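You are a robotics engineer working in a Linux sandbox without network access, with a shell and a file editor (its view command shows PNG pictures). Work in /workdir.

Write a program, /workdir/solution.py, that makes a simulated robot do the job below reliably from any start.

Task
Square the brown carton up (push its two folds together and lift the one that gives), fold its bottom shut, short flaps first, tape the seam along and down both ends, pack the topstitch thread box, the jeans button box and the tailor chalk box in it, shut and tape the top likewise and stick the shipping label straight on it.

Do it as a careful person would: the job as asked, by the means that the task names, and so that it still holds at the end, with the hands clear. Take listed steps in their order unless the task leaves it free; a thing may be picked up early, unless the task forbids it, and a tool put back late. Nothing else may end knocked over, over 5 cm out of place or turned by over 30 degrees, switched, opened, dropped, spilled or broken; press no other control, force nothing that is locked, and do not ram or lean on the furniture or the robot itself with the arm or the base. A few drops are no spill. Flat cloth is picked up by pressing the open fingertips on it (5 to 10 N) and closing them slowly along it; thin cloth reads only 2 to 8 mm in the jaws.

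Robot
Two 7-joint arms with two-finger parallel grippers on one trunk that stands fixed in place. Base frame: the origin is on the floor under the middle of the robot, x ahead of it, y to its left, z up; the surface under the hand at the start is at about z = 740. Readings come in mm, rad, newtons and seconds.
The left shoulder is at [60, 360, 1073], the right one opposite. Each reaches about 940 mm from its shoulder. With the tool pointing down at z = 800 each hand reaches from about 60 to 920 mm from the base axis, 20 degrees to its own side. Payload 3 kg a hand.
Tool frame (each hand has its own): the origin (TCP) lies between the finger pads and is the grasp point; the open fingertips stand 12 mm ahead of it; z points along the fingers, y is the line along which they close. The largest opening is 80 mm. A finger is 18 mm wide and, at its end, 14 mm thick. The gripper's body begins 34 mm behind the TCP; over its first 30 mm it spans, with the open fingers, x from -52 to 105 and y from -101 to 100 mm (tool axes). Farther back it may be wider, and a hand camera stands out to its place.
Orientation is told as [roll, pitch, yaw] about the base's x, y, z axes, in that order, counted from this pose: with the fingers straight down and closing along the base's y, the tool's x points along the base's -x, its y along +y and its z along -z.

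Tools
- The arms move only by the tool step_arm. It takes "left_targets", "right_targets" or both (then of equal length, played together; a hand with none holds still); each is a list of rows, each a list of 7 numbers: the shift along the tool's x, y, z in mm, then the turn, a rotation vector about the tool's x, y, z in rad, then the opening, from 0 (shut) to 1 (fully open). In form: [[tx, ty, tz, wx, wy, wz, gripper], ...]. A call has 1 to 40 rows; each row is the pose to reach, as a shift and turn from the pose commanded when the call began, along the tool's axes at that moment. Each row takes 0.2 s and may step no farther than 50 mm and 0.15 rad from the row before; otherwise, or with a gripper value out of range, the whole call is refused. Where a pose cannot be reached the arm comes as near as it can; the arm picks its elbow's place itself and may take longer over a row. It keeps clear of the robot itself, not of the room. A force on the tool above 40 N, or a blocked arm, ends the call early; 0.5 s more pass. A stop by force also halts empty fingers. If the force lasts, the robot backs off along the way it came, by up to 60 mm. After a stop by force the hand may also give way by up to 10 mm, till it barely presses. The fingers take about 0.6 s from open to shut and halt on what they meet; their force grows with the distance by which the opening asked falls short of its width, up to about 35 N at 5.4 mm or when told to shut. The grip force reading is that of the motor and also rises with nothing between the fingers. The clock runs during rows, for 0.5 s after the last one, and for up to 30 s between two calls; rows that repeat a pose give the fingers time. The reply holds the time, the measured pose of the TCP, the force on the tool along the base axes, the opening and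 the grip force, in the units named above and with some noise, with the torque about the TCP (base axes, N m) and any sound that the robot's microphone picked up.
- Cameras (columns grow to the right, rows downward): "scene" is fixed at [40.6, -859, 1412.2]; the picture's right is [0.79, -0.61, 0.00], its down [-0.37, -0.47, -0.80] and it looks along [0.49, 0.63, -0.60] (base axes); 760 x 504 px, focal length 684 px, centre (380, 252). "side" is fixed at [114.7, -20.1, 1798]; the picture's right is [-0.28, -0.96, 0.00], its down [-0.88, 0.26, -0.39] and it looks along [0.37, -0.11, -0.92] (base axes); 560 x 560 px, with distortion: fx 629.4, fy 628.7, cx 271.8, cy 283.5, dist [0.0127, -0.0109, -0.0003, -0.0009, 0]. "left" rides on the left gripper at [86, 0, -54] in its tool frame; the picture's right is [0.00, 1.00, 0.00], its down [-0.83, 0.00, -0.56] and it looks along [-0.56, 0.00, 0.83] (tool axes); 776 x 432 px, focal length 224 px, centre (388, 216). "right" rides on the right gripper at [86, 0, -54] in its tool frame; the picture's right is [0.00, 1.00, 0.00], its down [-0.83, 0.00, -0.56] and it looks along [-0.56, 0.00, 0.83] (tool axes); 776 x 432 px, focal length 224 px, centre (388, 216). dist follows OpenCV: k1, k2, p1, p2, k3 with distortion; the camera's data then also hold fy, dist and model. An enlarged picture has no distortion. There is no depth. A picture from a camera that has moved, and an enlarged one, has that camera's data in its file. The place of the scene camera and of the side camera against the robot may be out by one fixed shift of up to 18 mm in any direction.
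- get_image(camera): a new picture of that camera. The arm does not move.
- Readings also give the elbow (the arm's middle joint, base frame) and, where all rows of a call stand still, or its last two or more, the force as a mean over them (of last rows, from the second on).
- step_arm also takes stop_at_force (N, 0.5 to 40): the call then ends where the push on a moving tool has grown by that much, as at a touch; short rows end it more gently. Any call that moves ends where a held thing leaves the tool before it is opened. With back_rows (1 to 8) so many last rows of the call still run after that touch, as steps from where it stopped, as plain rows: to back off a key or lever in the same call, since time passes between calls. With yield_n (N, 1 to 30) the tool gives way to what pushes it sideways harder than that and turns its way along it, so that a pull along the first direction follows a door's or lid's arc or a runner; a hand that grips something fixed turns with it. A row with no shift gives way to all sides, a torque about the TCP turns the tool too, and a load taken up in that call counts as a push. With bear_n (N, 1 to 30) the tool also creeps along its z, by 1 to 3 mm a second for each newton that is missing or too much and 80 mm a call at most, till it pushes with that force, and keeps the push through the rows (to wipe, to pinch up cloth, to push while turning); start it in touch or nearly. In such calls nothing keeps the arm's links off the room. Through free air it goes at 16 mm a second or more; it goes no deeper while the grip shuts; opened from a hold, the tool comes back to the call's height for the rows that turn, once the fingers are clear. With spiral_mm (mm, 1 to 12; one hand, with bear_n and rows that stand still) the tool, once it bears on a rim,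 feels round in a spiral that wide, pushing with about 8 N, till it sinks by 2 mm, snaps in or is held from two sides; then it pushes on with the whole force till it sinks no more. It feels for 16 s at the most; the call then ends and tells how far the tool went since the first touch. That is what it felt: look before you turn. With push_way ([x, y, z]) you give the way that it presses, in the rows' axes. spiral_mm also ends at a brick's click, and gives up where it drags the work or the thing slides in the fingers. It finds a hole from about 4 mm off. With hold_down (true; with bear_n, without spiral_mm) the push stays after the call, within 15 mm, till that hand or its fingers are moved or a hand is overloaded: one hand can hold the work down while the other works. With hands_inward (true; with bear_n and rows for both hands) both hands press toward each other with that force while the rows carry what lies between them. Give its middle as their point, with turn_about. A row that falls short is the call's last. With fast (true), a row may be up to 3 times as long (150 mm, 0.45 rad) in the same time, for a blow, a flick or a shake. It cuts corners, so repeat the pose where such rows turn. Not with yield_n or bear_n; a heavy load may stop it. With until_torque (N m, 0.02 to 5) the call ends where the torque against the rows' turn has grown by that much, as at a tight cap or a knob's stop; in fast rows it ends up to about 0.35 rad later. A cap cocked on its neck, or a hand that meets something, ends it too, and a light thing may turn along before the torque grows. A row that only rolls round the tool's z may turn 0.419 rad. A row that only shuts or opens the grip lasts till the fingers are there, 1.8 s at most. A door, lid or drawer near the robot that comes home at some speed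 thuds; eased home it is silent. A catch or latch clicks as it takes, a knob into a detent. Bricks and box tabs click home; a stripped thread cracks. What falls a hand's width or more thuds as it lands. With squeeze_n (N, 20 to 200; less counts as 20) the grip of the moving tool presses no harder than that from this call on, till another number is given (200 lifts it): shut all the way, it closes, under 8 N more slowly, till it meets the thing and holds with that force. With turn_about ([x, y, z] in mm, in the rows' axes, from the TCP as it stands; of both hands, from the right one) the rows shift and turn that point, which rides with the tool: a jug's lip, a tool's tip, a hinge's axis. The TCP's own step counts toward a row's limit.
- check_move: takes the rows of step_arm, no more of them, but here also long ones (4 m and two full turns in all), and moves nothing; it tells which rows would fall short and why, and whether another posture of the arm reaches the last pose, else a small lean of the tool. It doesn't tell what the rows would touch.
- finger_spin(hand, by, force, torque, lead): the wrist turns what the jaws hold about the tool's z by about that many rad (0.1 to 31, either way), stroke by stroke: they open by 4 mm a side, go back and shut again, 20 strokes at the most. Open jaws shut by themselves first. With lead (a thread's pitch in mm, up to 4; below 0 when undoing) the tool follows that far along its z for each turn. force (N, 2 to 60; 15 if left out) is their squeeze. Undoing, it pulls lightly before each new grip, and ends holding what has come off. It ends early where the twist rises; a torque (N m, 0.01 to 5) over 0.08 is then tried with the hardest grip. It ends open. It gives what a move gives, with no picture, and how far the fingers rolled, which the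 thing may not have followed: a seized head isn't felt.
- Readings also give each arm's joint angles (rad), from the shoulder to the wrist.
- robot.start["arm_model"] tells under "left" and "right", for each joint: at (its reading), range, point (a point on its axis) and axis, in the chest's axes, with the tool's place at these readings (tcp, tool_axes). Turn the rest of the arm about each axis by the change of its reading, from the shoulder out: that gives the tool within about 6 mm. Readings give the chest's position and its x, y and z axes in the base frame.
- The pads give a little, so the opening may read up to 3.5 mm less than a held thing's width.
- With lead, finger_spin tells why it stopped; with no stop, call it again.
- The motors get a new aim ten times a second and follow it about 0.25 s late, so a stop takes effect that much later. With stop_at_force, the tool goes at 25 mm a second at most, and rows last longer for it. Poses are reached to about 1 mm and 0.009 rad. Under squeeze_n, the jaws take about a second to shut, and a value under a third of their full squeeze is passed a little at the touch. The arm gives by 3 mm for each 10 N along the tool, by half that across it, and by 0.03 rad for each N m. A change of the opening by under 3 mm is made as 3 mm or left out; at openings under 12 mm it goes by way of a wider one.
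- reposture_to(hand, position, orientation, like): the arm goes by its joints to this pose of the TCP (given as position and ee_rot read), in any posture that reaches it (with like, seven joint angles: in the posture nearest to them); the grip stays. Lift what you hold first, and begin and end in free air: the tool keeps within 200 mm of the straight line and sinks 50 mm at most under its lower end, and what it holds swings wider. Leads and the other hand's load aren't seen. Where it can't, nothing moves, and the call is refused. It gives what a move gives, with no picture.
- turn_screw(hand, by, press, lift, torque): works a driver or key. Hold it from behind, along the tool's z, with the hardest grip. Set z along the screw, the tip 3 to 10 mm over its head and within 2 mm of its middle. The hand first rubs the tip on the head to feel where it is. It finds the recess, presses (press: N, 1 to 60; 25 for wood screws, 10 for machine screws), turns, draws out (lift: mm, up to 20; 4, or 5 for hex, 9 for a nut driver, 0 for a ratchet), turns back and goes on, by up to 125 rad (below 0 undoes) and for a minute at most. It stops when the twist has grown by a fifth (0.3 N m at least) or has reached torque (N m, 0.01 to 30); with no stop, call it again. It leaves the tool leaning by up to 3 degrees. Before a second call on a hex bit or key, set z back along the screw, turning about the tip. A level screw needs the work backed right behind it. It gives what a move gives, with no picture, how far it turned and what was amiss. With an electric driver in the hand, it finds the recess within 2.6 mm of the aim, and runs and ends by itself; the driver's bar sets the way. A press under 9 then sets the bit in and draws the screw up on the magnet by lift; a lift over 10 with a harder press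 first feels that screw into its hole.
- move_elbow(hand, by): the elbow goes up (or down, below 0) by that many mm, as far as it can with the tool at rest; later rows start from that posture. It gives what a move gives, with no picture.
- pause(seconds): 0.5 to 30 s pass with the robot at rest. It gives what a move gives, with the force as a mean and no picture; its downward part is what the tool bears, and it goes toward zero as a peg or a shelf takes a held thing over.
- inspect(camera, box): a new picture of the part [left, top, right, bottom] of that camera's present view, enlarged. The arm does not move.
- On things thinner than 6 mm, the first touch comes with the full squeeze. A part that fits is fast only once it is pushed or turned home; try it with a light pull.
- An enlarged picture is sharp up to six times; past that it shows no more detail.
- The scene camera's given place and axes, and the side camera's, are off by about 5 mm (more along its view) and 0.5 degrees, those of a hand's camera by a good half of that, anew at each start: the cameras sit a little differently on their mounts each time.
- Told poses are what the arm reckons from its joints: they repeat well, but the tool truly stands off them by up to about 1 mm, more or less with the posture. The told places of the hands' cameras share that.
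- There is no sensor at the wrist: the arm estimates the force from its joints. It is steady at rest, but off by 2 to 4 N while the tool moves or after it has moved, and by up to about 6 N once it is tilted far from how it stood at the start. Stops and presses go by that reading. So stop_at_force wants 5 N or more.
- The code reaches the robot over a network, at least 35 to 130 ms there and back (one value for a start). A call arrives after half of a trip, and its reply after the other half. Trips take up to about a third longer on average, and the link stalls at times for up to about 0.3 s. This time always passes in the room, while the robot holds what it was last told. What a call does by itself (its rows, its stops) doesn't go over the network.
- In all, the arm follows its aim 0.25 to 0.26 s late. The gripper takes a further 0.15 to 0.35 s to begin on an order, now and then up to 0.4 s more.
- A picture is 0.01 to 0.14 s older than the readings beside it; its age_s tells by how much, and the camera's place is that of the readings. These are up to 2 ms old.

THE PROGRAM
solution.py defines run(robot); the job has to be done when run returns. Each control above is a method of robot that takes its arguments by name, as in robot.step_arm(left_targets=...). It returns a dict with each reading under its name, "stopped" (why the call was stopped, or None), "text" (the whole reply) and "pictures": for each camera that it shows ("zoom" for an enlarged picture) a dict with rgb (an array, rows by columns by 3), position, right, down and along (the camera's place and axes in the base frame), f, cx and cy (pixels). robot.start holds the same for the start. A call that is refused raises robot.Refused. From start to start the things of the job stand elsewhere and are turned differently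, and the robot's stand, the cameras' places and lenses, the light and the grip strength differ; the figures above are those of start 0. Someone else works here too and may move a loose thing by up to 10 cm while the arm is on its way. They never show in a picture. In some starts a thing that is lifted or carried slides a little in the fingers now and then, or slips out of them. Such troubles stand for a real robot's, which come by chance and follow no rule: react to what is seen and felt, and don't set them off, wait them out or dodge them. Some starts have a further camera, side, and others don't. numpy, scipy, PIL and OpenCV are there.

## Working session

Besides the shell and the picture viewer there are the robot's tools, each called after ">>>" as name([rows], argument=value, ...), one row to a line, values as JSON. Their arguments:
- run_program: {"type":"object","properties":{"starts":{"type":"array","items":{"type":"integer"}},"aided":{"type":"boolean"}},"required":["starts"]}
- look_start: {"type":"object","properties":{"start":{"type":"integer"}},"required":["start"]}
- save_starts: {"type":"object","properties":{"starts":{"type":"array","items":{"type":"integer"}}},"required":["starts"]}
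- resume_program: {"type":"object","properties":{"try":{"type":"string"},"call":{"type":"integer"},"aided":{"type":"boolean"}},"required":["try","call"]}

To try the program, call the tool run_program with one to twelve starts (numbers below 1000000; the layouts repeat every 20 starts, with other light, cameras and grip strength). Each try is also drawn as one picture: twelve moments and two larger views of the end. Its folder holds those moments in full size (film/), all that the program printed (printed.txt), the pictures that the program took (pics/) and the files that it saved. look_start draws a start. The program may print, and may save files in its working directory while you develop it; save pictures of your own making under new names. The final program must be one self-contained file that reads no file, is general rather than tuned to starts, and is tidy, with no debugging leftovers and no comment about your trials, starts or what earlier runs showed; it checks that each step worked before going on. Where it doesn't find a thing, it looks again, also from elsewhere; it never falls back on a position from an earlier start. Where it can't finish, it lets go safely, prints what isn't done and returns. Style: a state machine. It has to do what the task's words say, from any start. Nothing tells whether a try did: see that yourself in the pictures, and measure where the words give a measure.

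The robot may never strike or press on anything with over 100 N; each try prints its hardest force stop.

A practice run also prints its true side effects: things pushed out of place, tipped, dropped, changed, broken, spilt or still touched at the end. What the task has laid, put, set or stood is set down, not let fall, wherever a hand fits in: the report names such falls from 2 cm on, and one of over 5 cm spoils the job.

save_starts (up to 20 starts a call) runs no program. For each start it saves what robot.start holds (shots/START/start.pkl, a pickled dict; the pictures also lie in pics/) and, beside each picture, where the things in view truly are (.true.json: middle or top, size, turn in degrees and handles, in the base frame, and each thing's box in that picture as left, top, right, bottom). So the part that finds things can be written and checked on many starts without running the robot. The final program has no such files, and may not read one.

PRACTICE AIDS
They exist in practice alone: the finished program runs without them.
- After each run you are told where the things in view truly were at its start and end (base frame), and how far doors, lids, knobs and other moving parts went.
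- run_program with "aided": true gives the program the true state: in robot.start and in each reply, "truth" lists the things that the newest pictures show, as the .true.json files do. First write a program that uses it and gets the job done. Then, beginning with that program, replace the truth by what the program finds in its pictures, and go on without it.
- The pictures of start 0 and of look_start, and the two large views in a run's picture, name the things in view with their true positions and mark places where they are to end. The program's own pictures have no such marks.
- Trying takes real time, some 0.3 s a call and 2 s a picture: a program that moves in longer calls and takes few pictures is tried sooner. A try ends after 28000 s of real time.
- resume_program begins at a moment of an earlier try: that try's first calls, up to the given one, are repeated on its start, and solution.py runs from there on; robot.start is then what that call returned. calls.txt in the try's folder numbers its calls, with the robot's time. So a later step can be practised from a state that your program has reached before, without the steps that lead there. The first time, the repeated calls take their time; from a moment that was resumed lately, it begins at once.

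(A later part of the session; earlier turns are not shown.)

>>> run_program(starts=[0,14,18,2], aided=true)

```text
start 0: the program ran to its end; ended at 1114 s after 503 calls; force stops 1, the hardest at 40 N; side effects: none; picture: runs/067_start0/film.png
truly, at the start (base frame, mm): brown carton middle [402.0, -168.0, 742.0], turned -87.0 degrees; topstitch thread box middle [355.0, 170.0, 757.0], turned 100.0 degrees; brown carton inside top [358.0, -170.0, 818.0], turned -87.0 degrees; jeans button box middle [499.0, 115.0, 755.0], turned -80.0 degrees; tailor chalk box middle [446.0, 3.0, 752.0], turned 171.0 degrees; shipping label middle [582.0, -14.0, 815.0], turned -92.0 degrees; brown carton back top flap middle [498.0, -313.0, 751.0], turned to 0.0 degrees (shut 90.0, open 0.0); label feeder middle [608.0, -15.0, 777.0], turned -92.0 degrees; brown carton front top flap middle [491.0, -163.0, 742.0], turned to 0.0 degrees (shut 90.0, open 0.0); brown carton back wall middle [409.0, -317.0, 751.0], turned to 178.0 degrees (shut 90.0, open 0.0); brown carton left top flap middle [485.0, -128.0, 748.0], turned to 0.0 degrees (shut 90.0, open 0.0); brown carton left wall middle [401.0, -133.0, 748.0], turned to 2.0 degrees (shut 90.0, open 0.0); brown carton right top flap middle [496.0, -348.0, 744.0], turned to -0.0 degrees (shut 90.0, open 0.0); brown carton right wall middle [411.0, -353.0, 744.0], turned to 2.0 degrees (shut 90.0, open 0.0); brown carton back bottom flap middle [321.0, -322.0, 751.0], turned to 0.0 degrees (shut 90.0, open 0.0); brown carton front bottom flap middle [314.0, -172.0, 742.0], turned to 0.0 degrees (shut 90.0, open 0.0)
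truly, at the end (base frame, mm): brown carton middle [498.0, -353.0, 792.0], turned -161.0 degrees; topstitch thread box middle [469.0, -274.0, 761.0], turned -71.0 degrees; brown carton inside top [473.0, -281.0, 748.0], turned -161.0 degrees; jeans button box middle [472.0, -281.0, 817.0], turned 109.0 degrees; tailor chalk box middle [472.0, -281.0, 790.0], turned 109.0 degrees; shipping label middle [490.0, -238.0, 845.0], turned -71.0 degrees; red tape gun middle [523.0, -562.0, 769.0], turned 0.0 degrees; brown carton front top flap middle [486.0, -317.0, 843.0], turned to 90.4 degrees (shut 90.0, open 0.0); brown carton right top flap middle [401.0, -305.0, 835.0], turned to 96.5 degrees (shut 90.0, open 0.0); brown carton right wall middle [365.0, -318.0, 792.0], turned to 88.1 degrees (shut 90.0, open 0.0); brown carton left top flap middle [541.0, -258.0, 835.0], turned to 95.6 degrees (shut 90.0, open 0.0); brown carton back top flap middle [456.0, -246.0, 843.0], turned to 90.5 degrees (shut 90.0, open 0.0); brown carton front bottom flap middle [486.0, -317.0, 742.0], turned to 90.1 degrees (shut 90.0, open 0.0)
truly, parts that move: brown carton back top flap turns from 90 (shut) to 0 (open) degrees: 0 at the start, -75 to 90.6 on the way, 90.5 at the end; brown carton front top flap turns from 90 (shut) to 0 (open) degrees: 0 at the start, -74 to 90.5 on the way, 90.4 at the end; brown carton back wall turns from 90 (shut) to 0 (open) degrees: 178 at the start, 45 to 178 on the way, 91.9 at the end; brown carton left top flap turns from 90 (shut) to 0 (open) degrees: 0 at the start, 0 to 162.6 on the way, 95.6 at the end; brown carton left wall turns from 90 (shut) to 0 (open) degrees: 2 at the start, 2 to 135 on the way, 88.1 at the end; brown carton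 right top flap turns from 90 (shut) to 0 (open) degrees: -0 at the start, -0 to 163.8 on the way, 96.5 at the end; brown carton right wall turns from 90 (shut) to 0 (open) degrees: 2 at the start, 2 to 135 on the way, 88.1 at the end; brown carton back bottom flap turns from 90 (shut) to 0 (open) degrees: 0 at the start, -2 to 90.6 on the way, 90.1 at the end
 hand): the force on the tool passed its limit at 40 N (the readings are from after the ']
       ([445.2, 4.8, 776.5], [0.7, -0.2, 1.0], [0.9, 0.5, -0.14, 2.28, 0.18, 0.37, 0.46]) ([319.0, -366.7, 1157.8], [-0.1, 0.7, -0.9], [-0.22, -1.07, 0.01, 2.71, 0.26, 1.43, -1.3])
place_flat: the arm was stopped
[43]   lying [403.1, -164.4, -87.3] 2.0 s0.57 err [1.1, 3.6, -0.3] 0.0
   [53] MOVED tailor chalk box [446.0, 3.0, 752.0] [447.0, 42.0, 752.0] 171.0 0
   drag to [450.0, -280.0, -90.0]
[58]   lying [445.4, -278.2, -90.7] 2.0 s0.74 err [0.4, -0.2, 0.3] 0.0
[66] square_up[79]   lying [444.9, -289.0, -91.2] 90.7 s0.67 err [0.9, 1.0, -1.2] 0.3
[87] stand_up   work place [450.0, -310.0, 18.0]
[96] short_flaps[106][112] long_flaps[124][134][140] tape <r> <srr> <rrrrrrr> <r> <rr> <s>[177]   tape 100 100 0
 <r> <rrr> <rrrrrr> <r> <rr> <s>[222]   tape 100 100 100
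[232] turn_over   [241] ['left hand out of reach, approached as far as the arm can: row 1 (row 1: joint 5 at its end (1 is at the should']
       ([373.9, -239.5, 891.4], [-6.6, 13.1, -1.7], [0.32, 0.69, 0.74, 2.06, 2.86, 0.72, -3.43]) ([433.2, -413.6, 906.5], [3.8, -8.7, -4.2], [-0.55, 0.44, 0.01, 2.19, 0.71, 1.75, -2.81])
turn_over: a pose was out of reach
[250]   carton [446.6, -304.8, 18.4] [3, 90, 90, 90, 90] s0.60 err [-1.4, -0.3, -0.1, 0.5]
   work place [490.0, -270.0, 18.0]
[265] flare[276][282] pack[293]   close topstitch thread box [356.2, 172.9, 100.0] err [1.2, 2.9, -0.0]
   packed topstitch thread box [0,-7,0] 90
[316]   packed tailor chalk box [-4,6,0] 89
[338]   packed jeans button box [5,1,0] -90
[360][360] short_flaps[369][375] long_flaps[385][395][401] tape <r> <rrr> <rrrrrrr> <r> <rr> <s>[438]   tape 100 100 100
[448] label   close label [585.0, -11.3, -2.2] err [3.0, 2.7, -0.2]
   [462] MOVED shipping label [582.0, -14.0, 815.0] [587.0, -14.0, 828.0] -92.0 0
   [465] MOVED shipping label [587.0, -14.0, 828.0] [590.0, -14.0, 848.0] -92.0 36
   [466] MOVED shipping label [590.0, -14.0, 848.0] [581.0, -14.0, 947.0] -92.0 52
   [467] MOVED shipping label [581.0, -14.0, 947.0] [535.0, -225.0, 935.0] -72.0 57
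   [468] MOVED shipping label [535.0, -225.0, 935.0] [518.0, -231.0, 864.0] -72.0 8
   [469] MOVED shipping label [518.0, -231.0, 864.0] [512.0, -233.0, 862.0] -72.0 18
   [471] MOVED shipping label [512.0, -233.0, 862.0] [490.0, -238.0, 846.0] -71.0 1
[472] press_label   label [34,35,0] 0 100
   label [32,34,0] 0 100
[495] return_gunEND t=1114 calls=503 fails=['place_flat', 'turn_over']

start 14: the program ran to its end; ended at 380 s after 192 calls; force stops 0; side effects: kit gun is still touched; picture: runs/067_start14/film.png
truly, at the start (base frame, mm): brown carton middle [561.0, -190.0, 742.0], turned -69.0 degrees; topstitch thread box middle [540.0, 276.0, 757.0], turned 171.0 degrees; brown carton inside top [519.0, -206.0, 818.0], turned -69.0 degrees; jeans button box middle [565.0, 9.0, 755.0], turned 25.0 degrees; tailor chalk box middle [594.0, 120.0, 752.0], turned -63.0 degrees; shipping label middle [806.0, 13.0, 815.0], turned -99.0 degrees; label feeder middle [832.0, 9.0, 777.0], turned -99.0 degrees; brown carton front bottom flap middle [478.0, -222.0, 742.0], turned to 0.0 degrees (shut 90.0, open 0.0); brown carton left bottom flap middle [469.0, -187.0, 748.0], turned to 0.0 degrees (shut 90.0, open 0.0); brown carton back bottom flap middle [531.0, -362.0, 751.0], turned to 0.0 degrees (shut 90.0, open 0.0); brown carton left wall middle [549.0, -157.0, 748.0], turned to 2.0 degrees (shut 90.0, open 0.0); brown carton back wall middle [614.0, -330.0, 751.0], turned to 178.0 degrees (shut 90.0, open 0.0); brown carton left top flap middle [628.0, -127.0, 748.0], turned to 0.0 degrees (shut 90.0, open 0.0); brown carton right bottom flap middle [547.0, -393.0, 744.0], turned to -0.0 degrees (shut 90.0, open 0.0); brown carton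 right wall middle [627.0, -363.0, 744.0], turned to 2.0 degrees (shut 90.0, open 0.0); brown carton front top flap middle [644.0, -159.0, 742.0], turned to 0.0 degrees (shut 90.0, open 0.0)
truly, at the end (base frame, mm): brown carton middle [520.0, -185.0, 866.0], turned -162.0 degrees; topstitch thread box middle [540.0, 276.0, 757.0], turned 171.0 degrees; brown carton inside top [544.0, -257.0, 911.0], turned -162.0 degrees; jeans button box middle [565.0, 9.0, 755.0], turned 25.0 degrees; tailor chalk box middle [594.0, 120.0, 752.0], turned -63.0 degrees; shipping label middle [806.0, 13.0, 815.0], turned -99.0 degrees; red tape gun middle [666.0, -530.0, 1051.0], turned -24.0 degrees; brown carton front bottom flap middle [530.0, -213.0, 941.0], turned to 51.5 degrees (shut 90.0, open 0.0); brown carton back bottom flap middle [553.0, -304.0, 941.0], turned to 51.6 degrees (shut 90.0, open 0.0); brown carton back wall middle [563.0, -332.0, 866.0], turned to 92.6 degrees (shut 90.0, open 0.0); brown carton right bottom flap middle [472.0, -283.0, 910.0], turned to 95.5 degrees (shut 90.0, open 0.0); brown carton left bottom flap middle [611.0, -234.0, 909.0], turned to 95.9 degrees (shut 90.0, open 0.0); brown carton right wall middle [435.0, -294.0, 866.0], turned to 87.4 degrees (shut 90.0, open 0.0); brown carton back top flap middle [562.0, -332.0, 778.0], turned to 0.9 degrees (shut 90.0, open 0.0); brown carton left wall middle [648.0, -223.0, 866.0], turned to 87.4 degrees (shut 90.0, open 0.0); brown carton front top flap middle [520.0, -185.0, 778.0], turned to 0.3 degrees (shut 90.0, open 0.0)
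truly, parts that move: brown carton front bottom flap turns from 90 (shut) to 0 (open) degrees: 0 at the start, 0 to 90.4 on the way, 51.5 at the end; brown carton left bottom flap turns from 90 (shut) to 0 (open) degrees: 0 at the start, 0 to 162.7 on the way, 95.9 at the end; brown carton back bottom flap turns from 90 (shut) to 0 (open) degrees: 0 at the start, -2 to 90.4 on the way, 51.6 at the end; brown carton left wall turns from 90 (shut) to 0 (open) degrees: 2 at the start, 2 to 135 on the way, 87.4 at the end; brown carton back wall turns from 90 (shut) to 0 (open) degrees: 178 at the start, 45 to 178 on the way, 92.6 at the end; brown carton left top flap turns from 90 (shut) to 0 (open) degrees: 0 at the start, 0 to 0.4 on the way, 0.3 at the end; brown carton right bottom flap turns from 90 (shut) to 0 (open) degrees: -0 at the start, -0 to 161.9 on the way, 95.5 at the end; brown carton right wall turns from 90 (shut) to 0 (open) degrees: 2 at the start, 2 to 135 on the way, 87.4 at the end
aflet [923.0, -250.0, -2.0] mounts [[0.8, 0.4, 0.5, -0.1, -0.1, -0.1], [-2.4, -0.1, -2.2, 0.0, 0.0, -0.0]]
   err [[1.3, 1.2, 0.7], [-0.8, 0.4, 0.6], [1.2, -2.7, 0.3], [1.2, 0.2, -0.1], [0.8, -0.1, -0.0], [1.3, 0.7, -0.4]]
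[15] park_gun[27] place_flat   lying [561.6, -188.7, -69.0] 2.0 s0.82 err [0.6, 1.3, -0.0] 0.0
   drag to [540.0, -220.0, -75.0]
[36]   lying [542.0, -221.8, -75.2] 2.0 s0.72 err [-0.0, 0.2, -0.2] 0.0
[44] square_up[57]   lying [544.5, -220.7, -74.9] 90.5 s0.84 err [-0.5, 1.3, 0.1] -0.0
[65] stand_up   work place [540.0, -260.0, 18.0]
[74] short_flaps[84][90] long_flaps[102][112][118] tape   [126] ['stopped in row 5 (right hand): the held thing left the tool; the commanded pose is now the measured one']
       ([464.0, -125.2, 1195.2], [0.0, 0.9, -1.2], [0.83, 0.06, 0.04, 1.75, 0.05, 1.07, -0.2]) ([566.9, -733.1, 915.3], [-0.7, 0.1, -0.1], [-0.61, 0.42, -0.02, 1.91, 0.01, 0.8, -0.74])
tape: what the hand held slipped out
[132]   [149] ['right hand out of reach, approached as far as the arm can: row 18 (row 18: the arm is stretched; short by 16.0']
       ([465.5, -125.1, 1195.1], [0.2, 1.4, -0.9], [0.82, 0.06, 0.04, 1.75, 0.05, 1.07, -0.2]) ([635.9, -520.2, 1093.8], [-0.9, -0.5, -4.8], [-0.61, 1.1, 0.54, 0.48, 0.26, 2.47, 0.68])
tape: a pose was out of reach
[156]   [170] ['right hand out of reach, approached as far as the arm can: row 17 (row 17: the arm is stretched; short by 8.0 ']
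       ([466.0, -125.5, 1194.7], [0.1, 0.4, -1.0], [0.82, 0.06, 0.04, 1.75, 0.05, 1.07, -0.2]) ([634.8, -525.7, 1088.5], [-0.8, -0.4, -5.0], [-0.5, 1.08, 0.14, 0.44, 0.49, 2.51, 0.53])
tape: a pose was out of reach
[177]   [191] ['right hand out of reach, approached as far as the arm can: row 17 (row 17: the arm is stretched; short by 17.0']
       ([465.5, -125.1, 1194.8], [-1.3, 0.9, -1.0], [0.82, 0.06, 0.04, 1.75, 0.05, 1.07, -0.2]) ([630.9, -532.5, 1086.3], [-0.7, -1.0, -4.5], [-0.49, 1.09, 0.09, 0.41, 0.49, 2.52, 0.46])
Traceback (most recent call last):
  File "solution.py", line 1499, in tape
    self.run_tape(carton.place)
    ~~~~~~~~~~~~~^^^^^^^^^^^^^^
  File "solution.py", line 1525, in run_tape
    arms.move(gun(TAPE_APPROACH[0]), speed=125, spin=23)
    ~~~~~~~~~^^^^^^^^^^^^^^^^^^^^^^^^^^^^^^^^^^^^^^^^^^^
  File "solution.py", line 741, in move
    raise Setback("the arm was stopped" if reply["stopped"] else "a pose was out of reach")
<run_path>.Setback: a pose was out of reach
stopped
END t=379 calls=192 fails=['tape', 'tape', 'tape', 'tape']

start 18: the program ran to its end; ended at 1115 s after 487 calls; force stops 0; side effects: none; picture: runs/067_start18/film.png
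truly, at the start (base frame, mm): brown carton middle [346.0, -50.0, 742.0], turned -87.0 degrees; topstitch thread box middle [487.0, 326.0, 757.0], turned 90.0 degrees; brown carton inside top [301.0, -53.0, 818.0], turned -87.0 degrees; jeans button box middle [377.0, 271.0, 755.0], turned -122.0 degrees; tailor chalk box middle [394.0, 134.0, 752.0], turned 82.0 degrees; shipping label middle [596.0, 195.0, 815.0], turned -79.0 degrees; carton leaflet middle [733.0, -147.0, 873.0], turned -94.0 degrees; brown carton back top flap middle [442.0, -195.0, 751.0], turned to 0.0 degrees (shut 90.0, open 0.0); label feeder middle [621.0, 200.0, 777.0], turned -79.0 degrees; brown carton front top flap middle [435.0, -46.0, 742.0], turned to 0.0 degrees (shut 90.0, open 0.0); brown carton left top flap middle [429.0, -11.0, 748.0], turned to 0.0 degrees (shut 90.0, open 0.0); brown carton back wall middle [354.0, -200.0, 751.0], turned to 178.0 degrees (shut 90.0, open 0.0); brown carton left wall middle [344.0, -15.0, 748.0], turned to 2.0 degrees (shut 90.0, open 0.0)
truly, at the end (base frame, mm): brown carton middle [479.0, -203.0, 866.0], turned -167.0 degrees; topstitch thread box middle [487.0, 326.0, 757.0], turned 90.0 degrees; brown carton inside top [496.0, -278.0, 911.0], turned -167.0 degrees; jeans button box middle [377.0, 271.0, 755.0], turned -122.0 degrees; tailor chalk box middle [394.0, 134.0, 752.0], turned 82.0 degrees; shipping label middle [596.0, 195.0, 815.0], turned -79.0 degrees; brown carton back bottom flap middle [506.0, -323.0, 940.0], turned to 53.2 degrees (shut 90.0, open 0.0); brown carton back wall middle [513.0, -353.0, 866.0], turned to 90.2 degrees (shut 90.0, open 0.0); brown carton right bottom flap middle [424.0, -295.0, 909.0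], turned to 96.4 degrees (shut 90.0, open 0.0); brown carton front bottom flap middle [486.0, -233.0, 940.0], turned to 53.5 degrees (shut 90.0, open 0.0); brown carton right wall middle [387.0, -303.0, 866.0], turned to 89.8 degrees (shut 90.0, open 0.0); brown carton left bottom flap middle [568.0, -262.0, 910.0], turned to 94.6 degrees (shut 90.0, open 0.0); red tape gun middle [517.0, -473.0, 769.0], turned 2.0 degrees; brown carton back top flap middle [512.0, -352.0, 778.0], turned to 1.6 degrees (shut 90.0, open 0.0); brown carton left wall middle [605.0, -254.0, 866.0], turned to 89.8 degrees (shut 90.0, open 0.0); brown carton right top flap middle [387.0, -303.0, 782.0], turned to 0.0 degrees (shut 90.0, open 0.0)
truly, parts that move: brown carton back top flap turns from 90 (shut) to 0 (open) degrees: 0 at the start, -0.1 to 2 on the way, 1.6 at the end; brown carton front top flap turns from 90 (shut) to 0 (open) degrees: 0 at the start, -1.9 to 1.7 on the way, 0.1 at the end; brown carton left top flap turns from 90 (shut) to 0 (open) degrees: 0 at the start, 0 to 0 on the way, 0 at the end; brown carton back wall turns from 90 (shut) to 0 (open) degrees: 178 at the start, 45 to 178 on the way, 90.2 at the end; brown carton left wall turns from 90 (shut) to 0 (open) degrees: 2 at the start, 2 to 135 on the way, 89.8 at the end; brown carton back bottom flap turns from 90 (shut) to 0 (open) degrees: 0 at the start, -2 to 90.5 on the way, 53.2 at the end; brown carton left bottom flap turns from 90 (shut) to 0 (open) degrees: 0 at the start, 0 to 161.2 on the way, 94.6 at the end; brown carton right wall turns from 90 (shut) to 0 (open) degrees: 2 at the start, 2 to 135 on the way, 89.8 at the end
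[0] survey   table [177.0, -733.0, 0.0] leaflet [641.0, -143.0, -4.0] mounts [[1.6, 3.4, -2.5, -0.2, 0.0, -0.0], [1.2, -1.9, 2.0, 0.0, 0.2, -0.0]]
   err [[0.7, -0.3, 0.0], [-0.6, 0.3, -0.1], [-1.5, 0.3, -0.2], [-1.1, -0.2, -0.3], [-0.4, 0.5, -0.2], [-1.4, 0.1, 0.1]]
[18] park_gun[30] place_flat   lying [345.0, -49.5, -87.1] 2.0 s0.88 err [-1.0, 0.5, -0.1] 0.0
   drag to [470.0, -150.0, -90.0]
[39]   lying [466.6, -149.8, -89.8] 2.0 s0.91 err [-0.4, 0.2, 0.2] 0.0
[47] square_up[60]   lying [466.9, -151.4, -89.7] 89.9 s0.85 err [-1.1, 0.6, 0.3] -0.2
[68] stand_up   work place [470.0, -300.0, 18.0]
[77] short_flaps[87][93] long_flaps[105][115][121] tape[164][214][264]   [310] ['heard: thud', 'stopped in row 29 (right hand): the held thing left the tool; the commanded pose is now the measured one']
       ([429.6, -96.4, 1044.0], [0.8, 1.4, 1.1], [0.35, -0.01, 0.54, 2.32, 0.79, 0.39, -1.15]) ([461.2, -647.4, 1100.6], [0.7, -0.6, -1.2], [-0.49, -0.19, -0.13, 2.2, -0.03, 1.12, -0.69])
tape: what the hand held slipped out
[315]   [352] ['the right upper arm leant on something, up to 5 N']
   [353] ['the right upper arm leant on something, up to 7 N']
   [354] ['the right upper arm leant on something, up to 6 N']
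   [355] ['the right upper arm leant on something, up to 5 N']
   [356] ['the right upper arm leant on something, up to 5 N']
   [358] ['the right upper arm leant on something, up to 4 N']
[367]   [402] ["right hand out of reach, approached as far as the arm can: row 36 (row 36: the arm would meet the robot's body", 'the right upper arm leant on something, up to 15 N']
       ([447.6, -209.7, 933.5], [-1.7, 1.1, 20.8], [0.82, 0.45, 0.19, 1.97, 0.9, 0.26, -1.32]) ([205.1, -310.2, 1079.6], [10.6, -6.7, -5.7], [-0.74, -0.64, -0.17, 3.02, 0.7, 2.14, -0.26])
tape: a pose was out of reach
   [404] ['the right upper arm leant on something, up to 14 N']
   [405] ['the right upper arm leant on something, up to 14 N']
   [406] ['the right upper arm leant on something, up to 14 N']
   [407] ['the right upper arm leant on something, up to 14 N']
   [408] ['the right upper arm leant on something, up to 14 N']
[413]Not done: the step 'tape' kept failing, and the steps after it are left out.
[462] return_gun[478]END t=1115 calls=487 fails=['tape', 'tape']

start 2: the program ran to its end; ended at 1076 s after 505 calls; force stops 1, the hardest at 40 N; side effects: none; picture: runs/067_start2/film.png
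truly, at the start (base frame, mm): brown carton middle [460.0, -181.0, 742.0], turned -90.0 degrees; topstitch thread box middle [519.0, -17.0, 757.0], turned 168.0 degrees; brown carton inside top [416.0, -181.0, 818.0], turned -90.0 degrees; jeans button box middle [390.0, -15.0, 755.0], turned -4.0 degrees; tailor chalk box middle [554.0, 108.0, 752.0], turned -10.0 degrees; shipping label middle [645.0, 30.0, 815.0], turned -90.0 degrees; brown carton back bottom flap middle [370.0, -330.0, 751.0], turned to 0.0 degrees (shut 90.0, open 0.0); brown carton back wall middle [459.0, -331.0, 751.0], turned to 178.0 degrees (shut 90.0, open 0.0); label feeder middle [671.0, 30.0, 777.0], turned -90.0 degrees; brown carton back top flap middle [548.0, -332.0, 751.0], turned to 0.0 degrees (shut 90.0, open 0.0); brown carton front bottom flap middle [371.0, -180.0, 742.0], turned to 0.0 degrees (shut 90.0, open 0.0); brown carton left bottom flap middle [375.0, -145.0, 748.0], turned to 0.0 degrees (shut 90.0, open 0.0); brown carton left wall middle [460.0, -146.0, 748.0], turned to 2.0 degrees (shut 90.0, open 0.0); brown carton front top flap middle [549.0, -182.0, 742.0], turned to 0.0 degrees (shut 90.0, open 0.0); brown carton left top flap middle [545.0, -147.0, 748.0], turned to 0.0 degrees (shut 90.0, open 0.0); red tape gun middle [519.0, -621.0, 769.0], turned 10.0 degrees
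truly, at the end (base frame, mm): brown carton middle [496.0, -348.0, 792.0], turned -160.0 degrees; topstitch thread box middle [466.0, -276.0, 761.0], turned 110.0 degrees; brown carton inside top [470.0, -276.0, 748.0], turned -160.0 degrees; jeans button box middle [466.0, -278.0, 817.0], turned -69.0 degrees; tailor chalk box middle [467.0, -277.0, 790.0], turned -70.0 degrees; shipping label middle [490.0, -228.0, 845.0], turned -70.0 degrees; red tape gun middle [520.0, -617.0, 769.0], turned 10.0 degrees; brown carton front top flap middle [483.0, -312.0, 843.0], turned to 90.4 degrees (shut 90.0, open 0.0); brown carton right top flap middle [397.0, -301.0, 835.0], turned to 96.8 degrees (shut 90.0, open 0.0)
truly, parts that move: brown carton back bottom flap turns from 90 (shut) to 0 (open) degrees: 0 at the start, -2.1 to 90.5 on the way, 90 at the end; brown carton back wall turns from 90 (shut) to 0 (open) degrees: 178 at the start, 45 to 178 on the way, 92.4 at the end; brown carton back top flap turns from 90 (shut) to 0 (open) degrees: 0 at the start, -75.1 to 90.5 on the way, 90.5 at the end; brown carton front bottom flap turns from 90 (shut) to 0 (open) degrees: 0 at the start, 0 to 90.5 on the way, 90 at the end; brown carton left bottom flap turns from 90 (shut) to 0 (open) degrees: 0 at the start, 0 to 161 on the way, 90.9 at the end; brown carton left wall turns from 90 (shut) to 0 (open) degrees: 2 at the start, 2 to 135 on the way, 87.6 at the end; brown carton front top flap turns from 90 (shut) to 0 (open) degrees: 0 at the start, -74.6 to 90.5 on the way, 90.4 at the end; brown carton left top flap turns from 90 (shut) to 0 (open) degrees: 0 at the start, 0 to 164.4 on the way, 96.4 at the end
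-0.1, -0.1], [0.6, -3.0, 0.3, 0.1, 0.3, 0.0]]
   err [[1.0, 0.8, 0.3], [-0.2, 0.8, -0.1], [-0.8, -0.5, -0.4], [-1.2, 1.1, 0.1], [-1.5, 0.7, 0.3], [-1.2, 1.0, 0.0]]
[18] park_gun[30] place_flat   lying [459.4, -180.8, -90.5] 2.0 s0.89 err [-0.6, 0.2, -0.5] 0.0
   [39] ['stopped in row 2 (left hand): the force on the tool passed its limit at 40 N (the readings are from after the ']
       ([517.8, -16.2, 786.3], [-1.2, 0.7, 0.8], [0.73, 0.6, -0.04, 2.04, 0.05, 0.51, 0.44]) ([373.2, -379.8, 1158.0], [0.6, 0.7, -1.4], [-0.15, -0.86, -0.04, 2.62, 0.22, 1.31, -1.28])
place_flat: the arm was stopped
[45]   lying [459.6, -180.8, -90.5] 2.0 s0.91 err [-0.4, 0.2, -0.5] 0.0
   [55] MOVED topstitch thread box [519.0, -17.0, 757.0] [520.0, 23.0, 757.0] 168.0 0
   [59] MOVED jeans button box [390.0, -15.0, 755.0] [391.0, 43.0, 755.0] -1.0 0
   [61] MOVED jeans button box [391.0, 49.0, 755.0] [391.0, 64.0, 755.0] -6.0 0
   drag to [450.0, -190.0, -85.0]
[66]   lying [449.5, -190.1, -84.5] 2.0 s0.92 err [-0.5, -0.1, -0.5] 0.0
   drag to [480.0, -290.0, -90.0]
[78]   lying [480.6, -289.3, -90.0] 2.0 s0.87 err [-0.4, 0.7, 0.0] 0.0
[86] square_up[99]   lying [482.6, -292.2, -89.9] 90.6 s0.75 err [-0.4, 1.8, 0.1] 0.3
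[107] stand_up   work place [490.0, -270.0, 18.0]
[116] short_flaps[126][132] long_flaps[144][154][160] tape <r> <srr> <rr> <rrrrrrr> <r> <rr> <s>[195]   tape 100 100 0
 <r> <rrrr> <r> <rrrrrr> <r> <rr> <s>[240]   tape 100 100 100
[250] turn_over   work place [490.0, -270.0, 18.0]
[265] flare[276][282] pack[293]   packed topstitch thread box [0,-2,0] 90
[316]   packed tailor chalk box [3,2,0] -90
[338]   packed jeans button box [5,2,0] -88
[363][363] short_flaps[372][378] long_flaps[389][399][405] tape <r> <rrrr> <r> <rrrrrrr> <r> <rr> <s>[440]   tape 100 100 100
[450] label   [464] MOVED shipping label [645.0, 30.0, 815.0] [651.0, 29.0, 827.0] -89.0 0
   [467] MOVED shipping label [651.0, 29.0, 827.0] [654.0, 31.0, 847.0] -89.0 35
   [468] MOVED shipping label [654.0, 31.0, 847.0] [643.0, 32.0, 945.0] -89.0 53
   [469] MOVED shipping label [643.0, 32.0, 945.0] [533.0, -213.0, 934.0] -71.0 58
   [470] MOVED shipping label [533.0, -213.0, 934.0] [517.0, -221.0, 864.0] -71.0 4
   [471] MOVED shipping label [517.0, -221.0, 864.0] [513.0, -222.0, 859.0] -71.0 3
   [473] MOVED shipping label [513.0, -222.0, 859.0] [490.0, -228.0, 845.0] -70.0 0
[474] press_label   label [38,37,0] 0 100
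   label [39,37,0] 0 100
[497] return_gunEND t=1076 calls=505 fails=['place_flat']
```

```bash
cd /workdir; ls; ls dev src; wc -l src/*
```

```text
__pycache__
data
dev
pics
runs
shots
solution.py
src
start0
v
dev:
build
c1.py
col.py
e1.py
e10.py
e11.py
e12.py
e13.py
e14.py
e15.py
e16.py
e17.py
e18.py
e19.py
e2.py
e20.py
e21.py
e22.py
e23.py
e24.py
e25.py
e26.py
e27.py
e28.py
e29.py
e3.py
e30.py
e31.py
e32.py
e4.py
e5.py
e6.py
e7.py
e8.py
e9.py
flap.py
g1.py
g2.py
g3.py
g4.py
g5.py
g6.py
g7.py
gunf.py
ik1.py
ik2.py
ik3.py
ik4.py
ik5.py
ik6.py
ik7.py
lay.py
lay2.py
lib0.py
mk
mock.py
mock_more.py
mont
ortho.py
show.py
sub
t1.py
t10.py
t11.py
t2.py
t20.py
t21.py
t22.py
t23.py
t3.py
t4.py
t5.py
t6.py
t7.py
t8.py
t9.py
tv.py
x1.py
x2.py
x3.py
x4.py

src:
a_geom.py
b_vision.py
c_arms.py
d_paths.py
e_job.py
z_dev.py
  123 src/a_geom.py
  504 src/b_vision.py
  171 src/c_arms.py
  253 src/d_paths.py
  695 src/e_job.py
  123 src/z_dev.py
 1869 total
```

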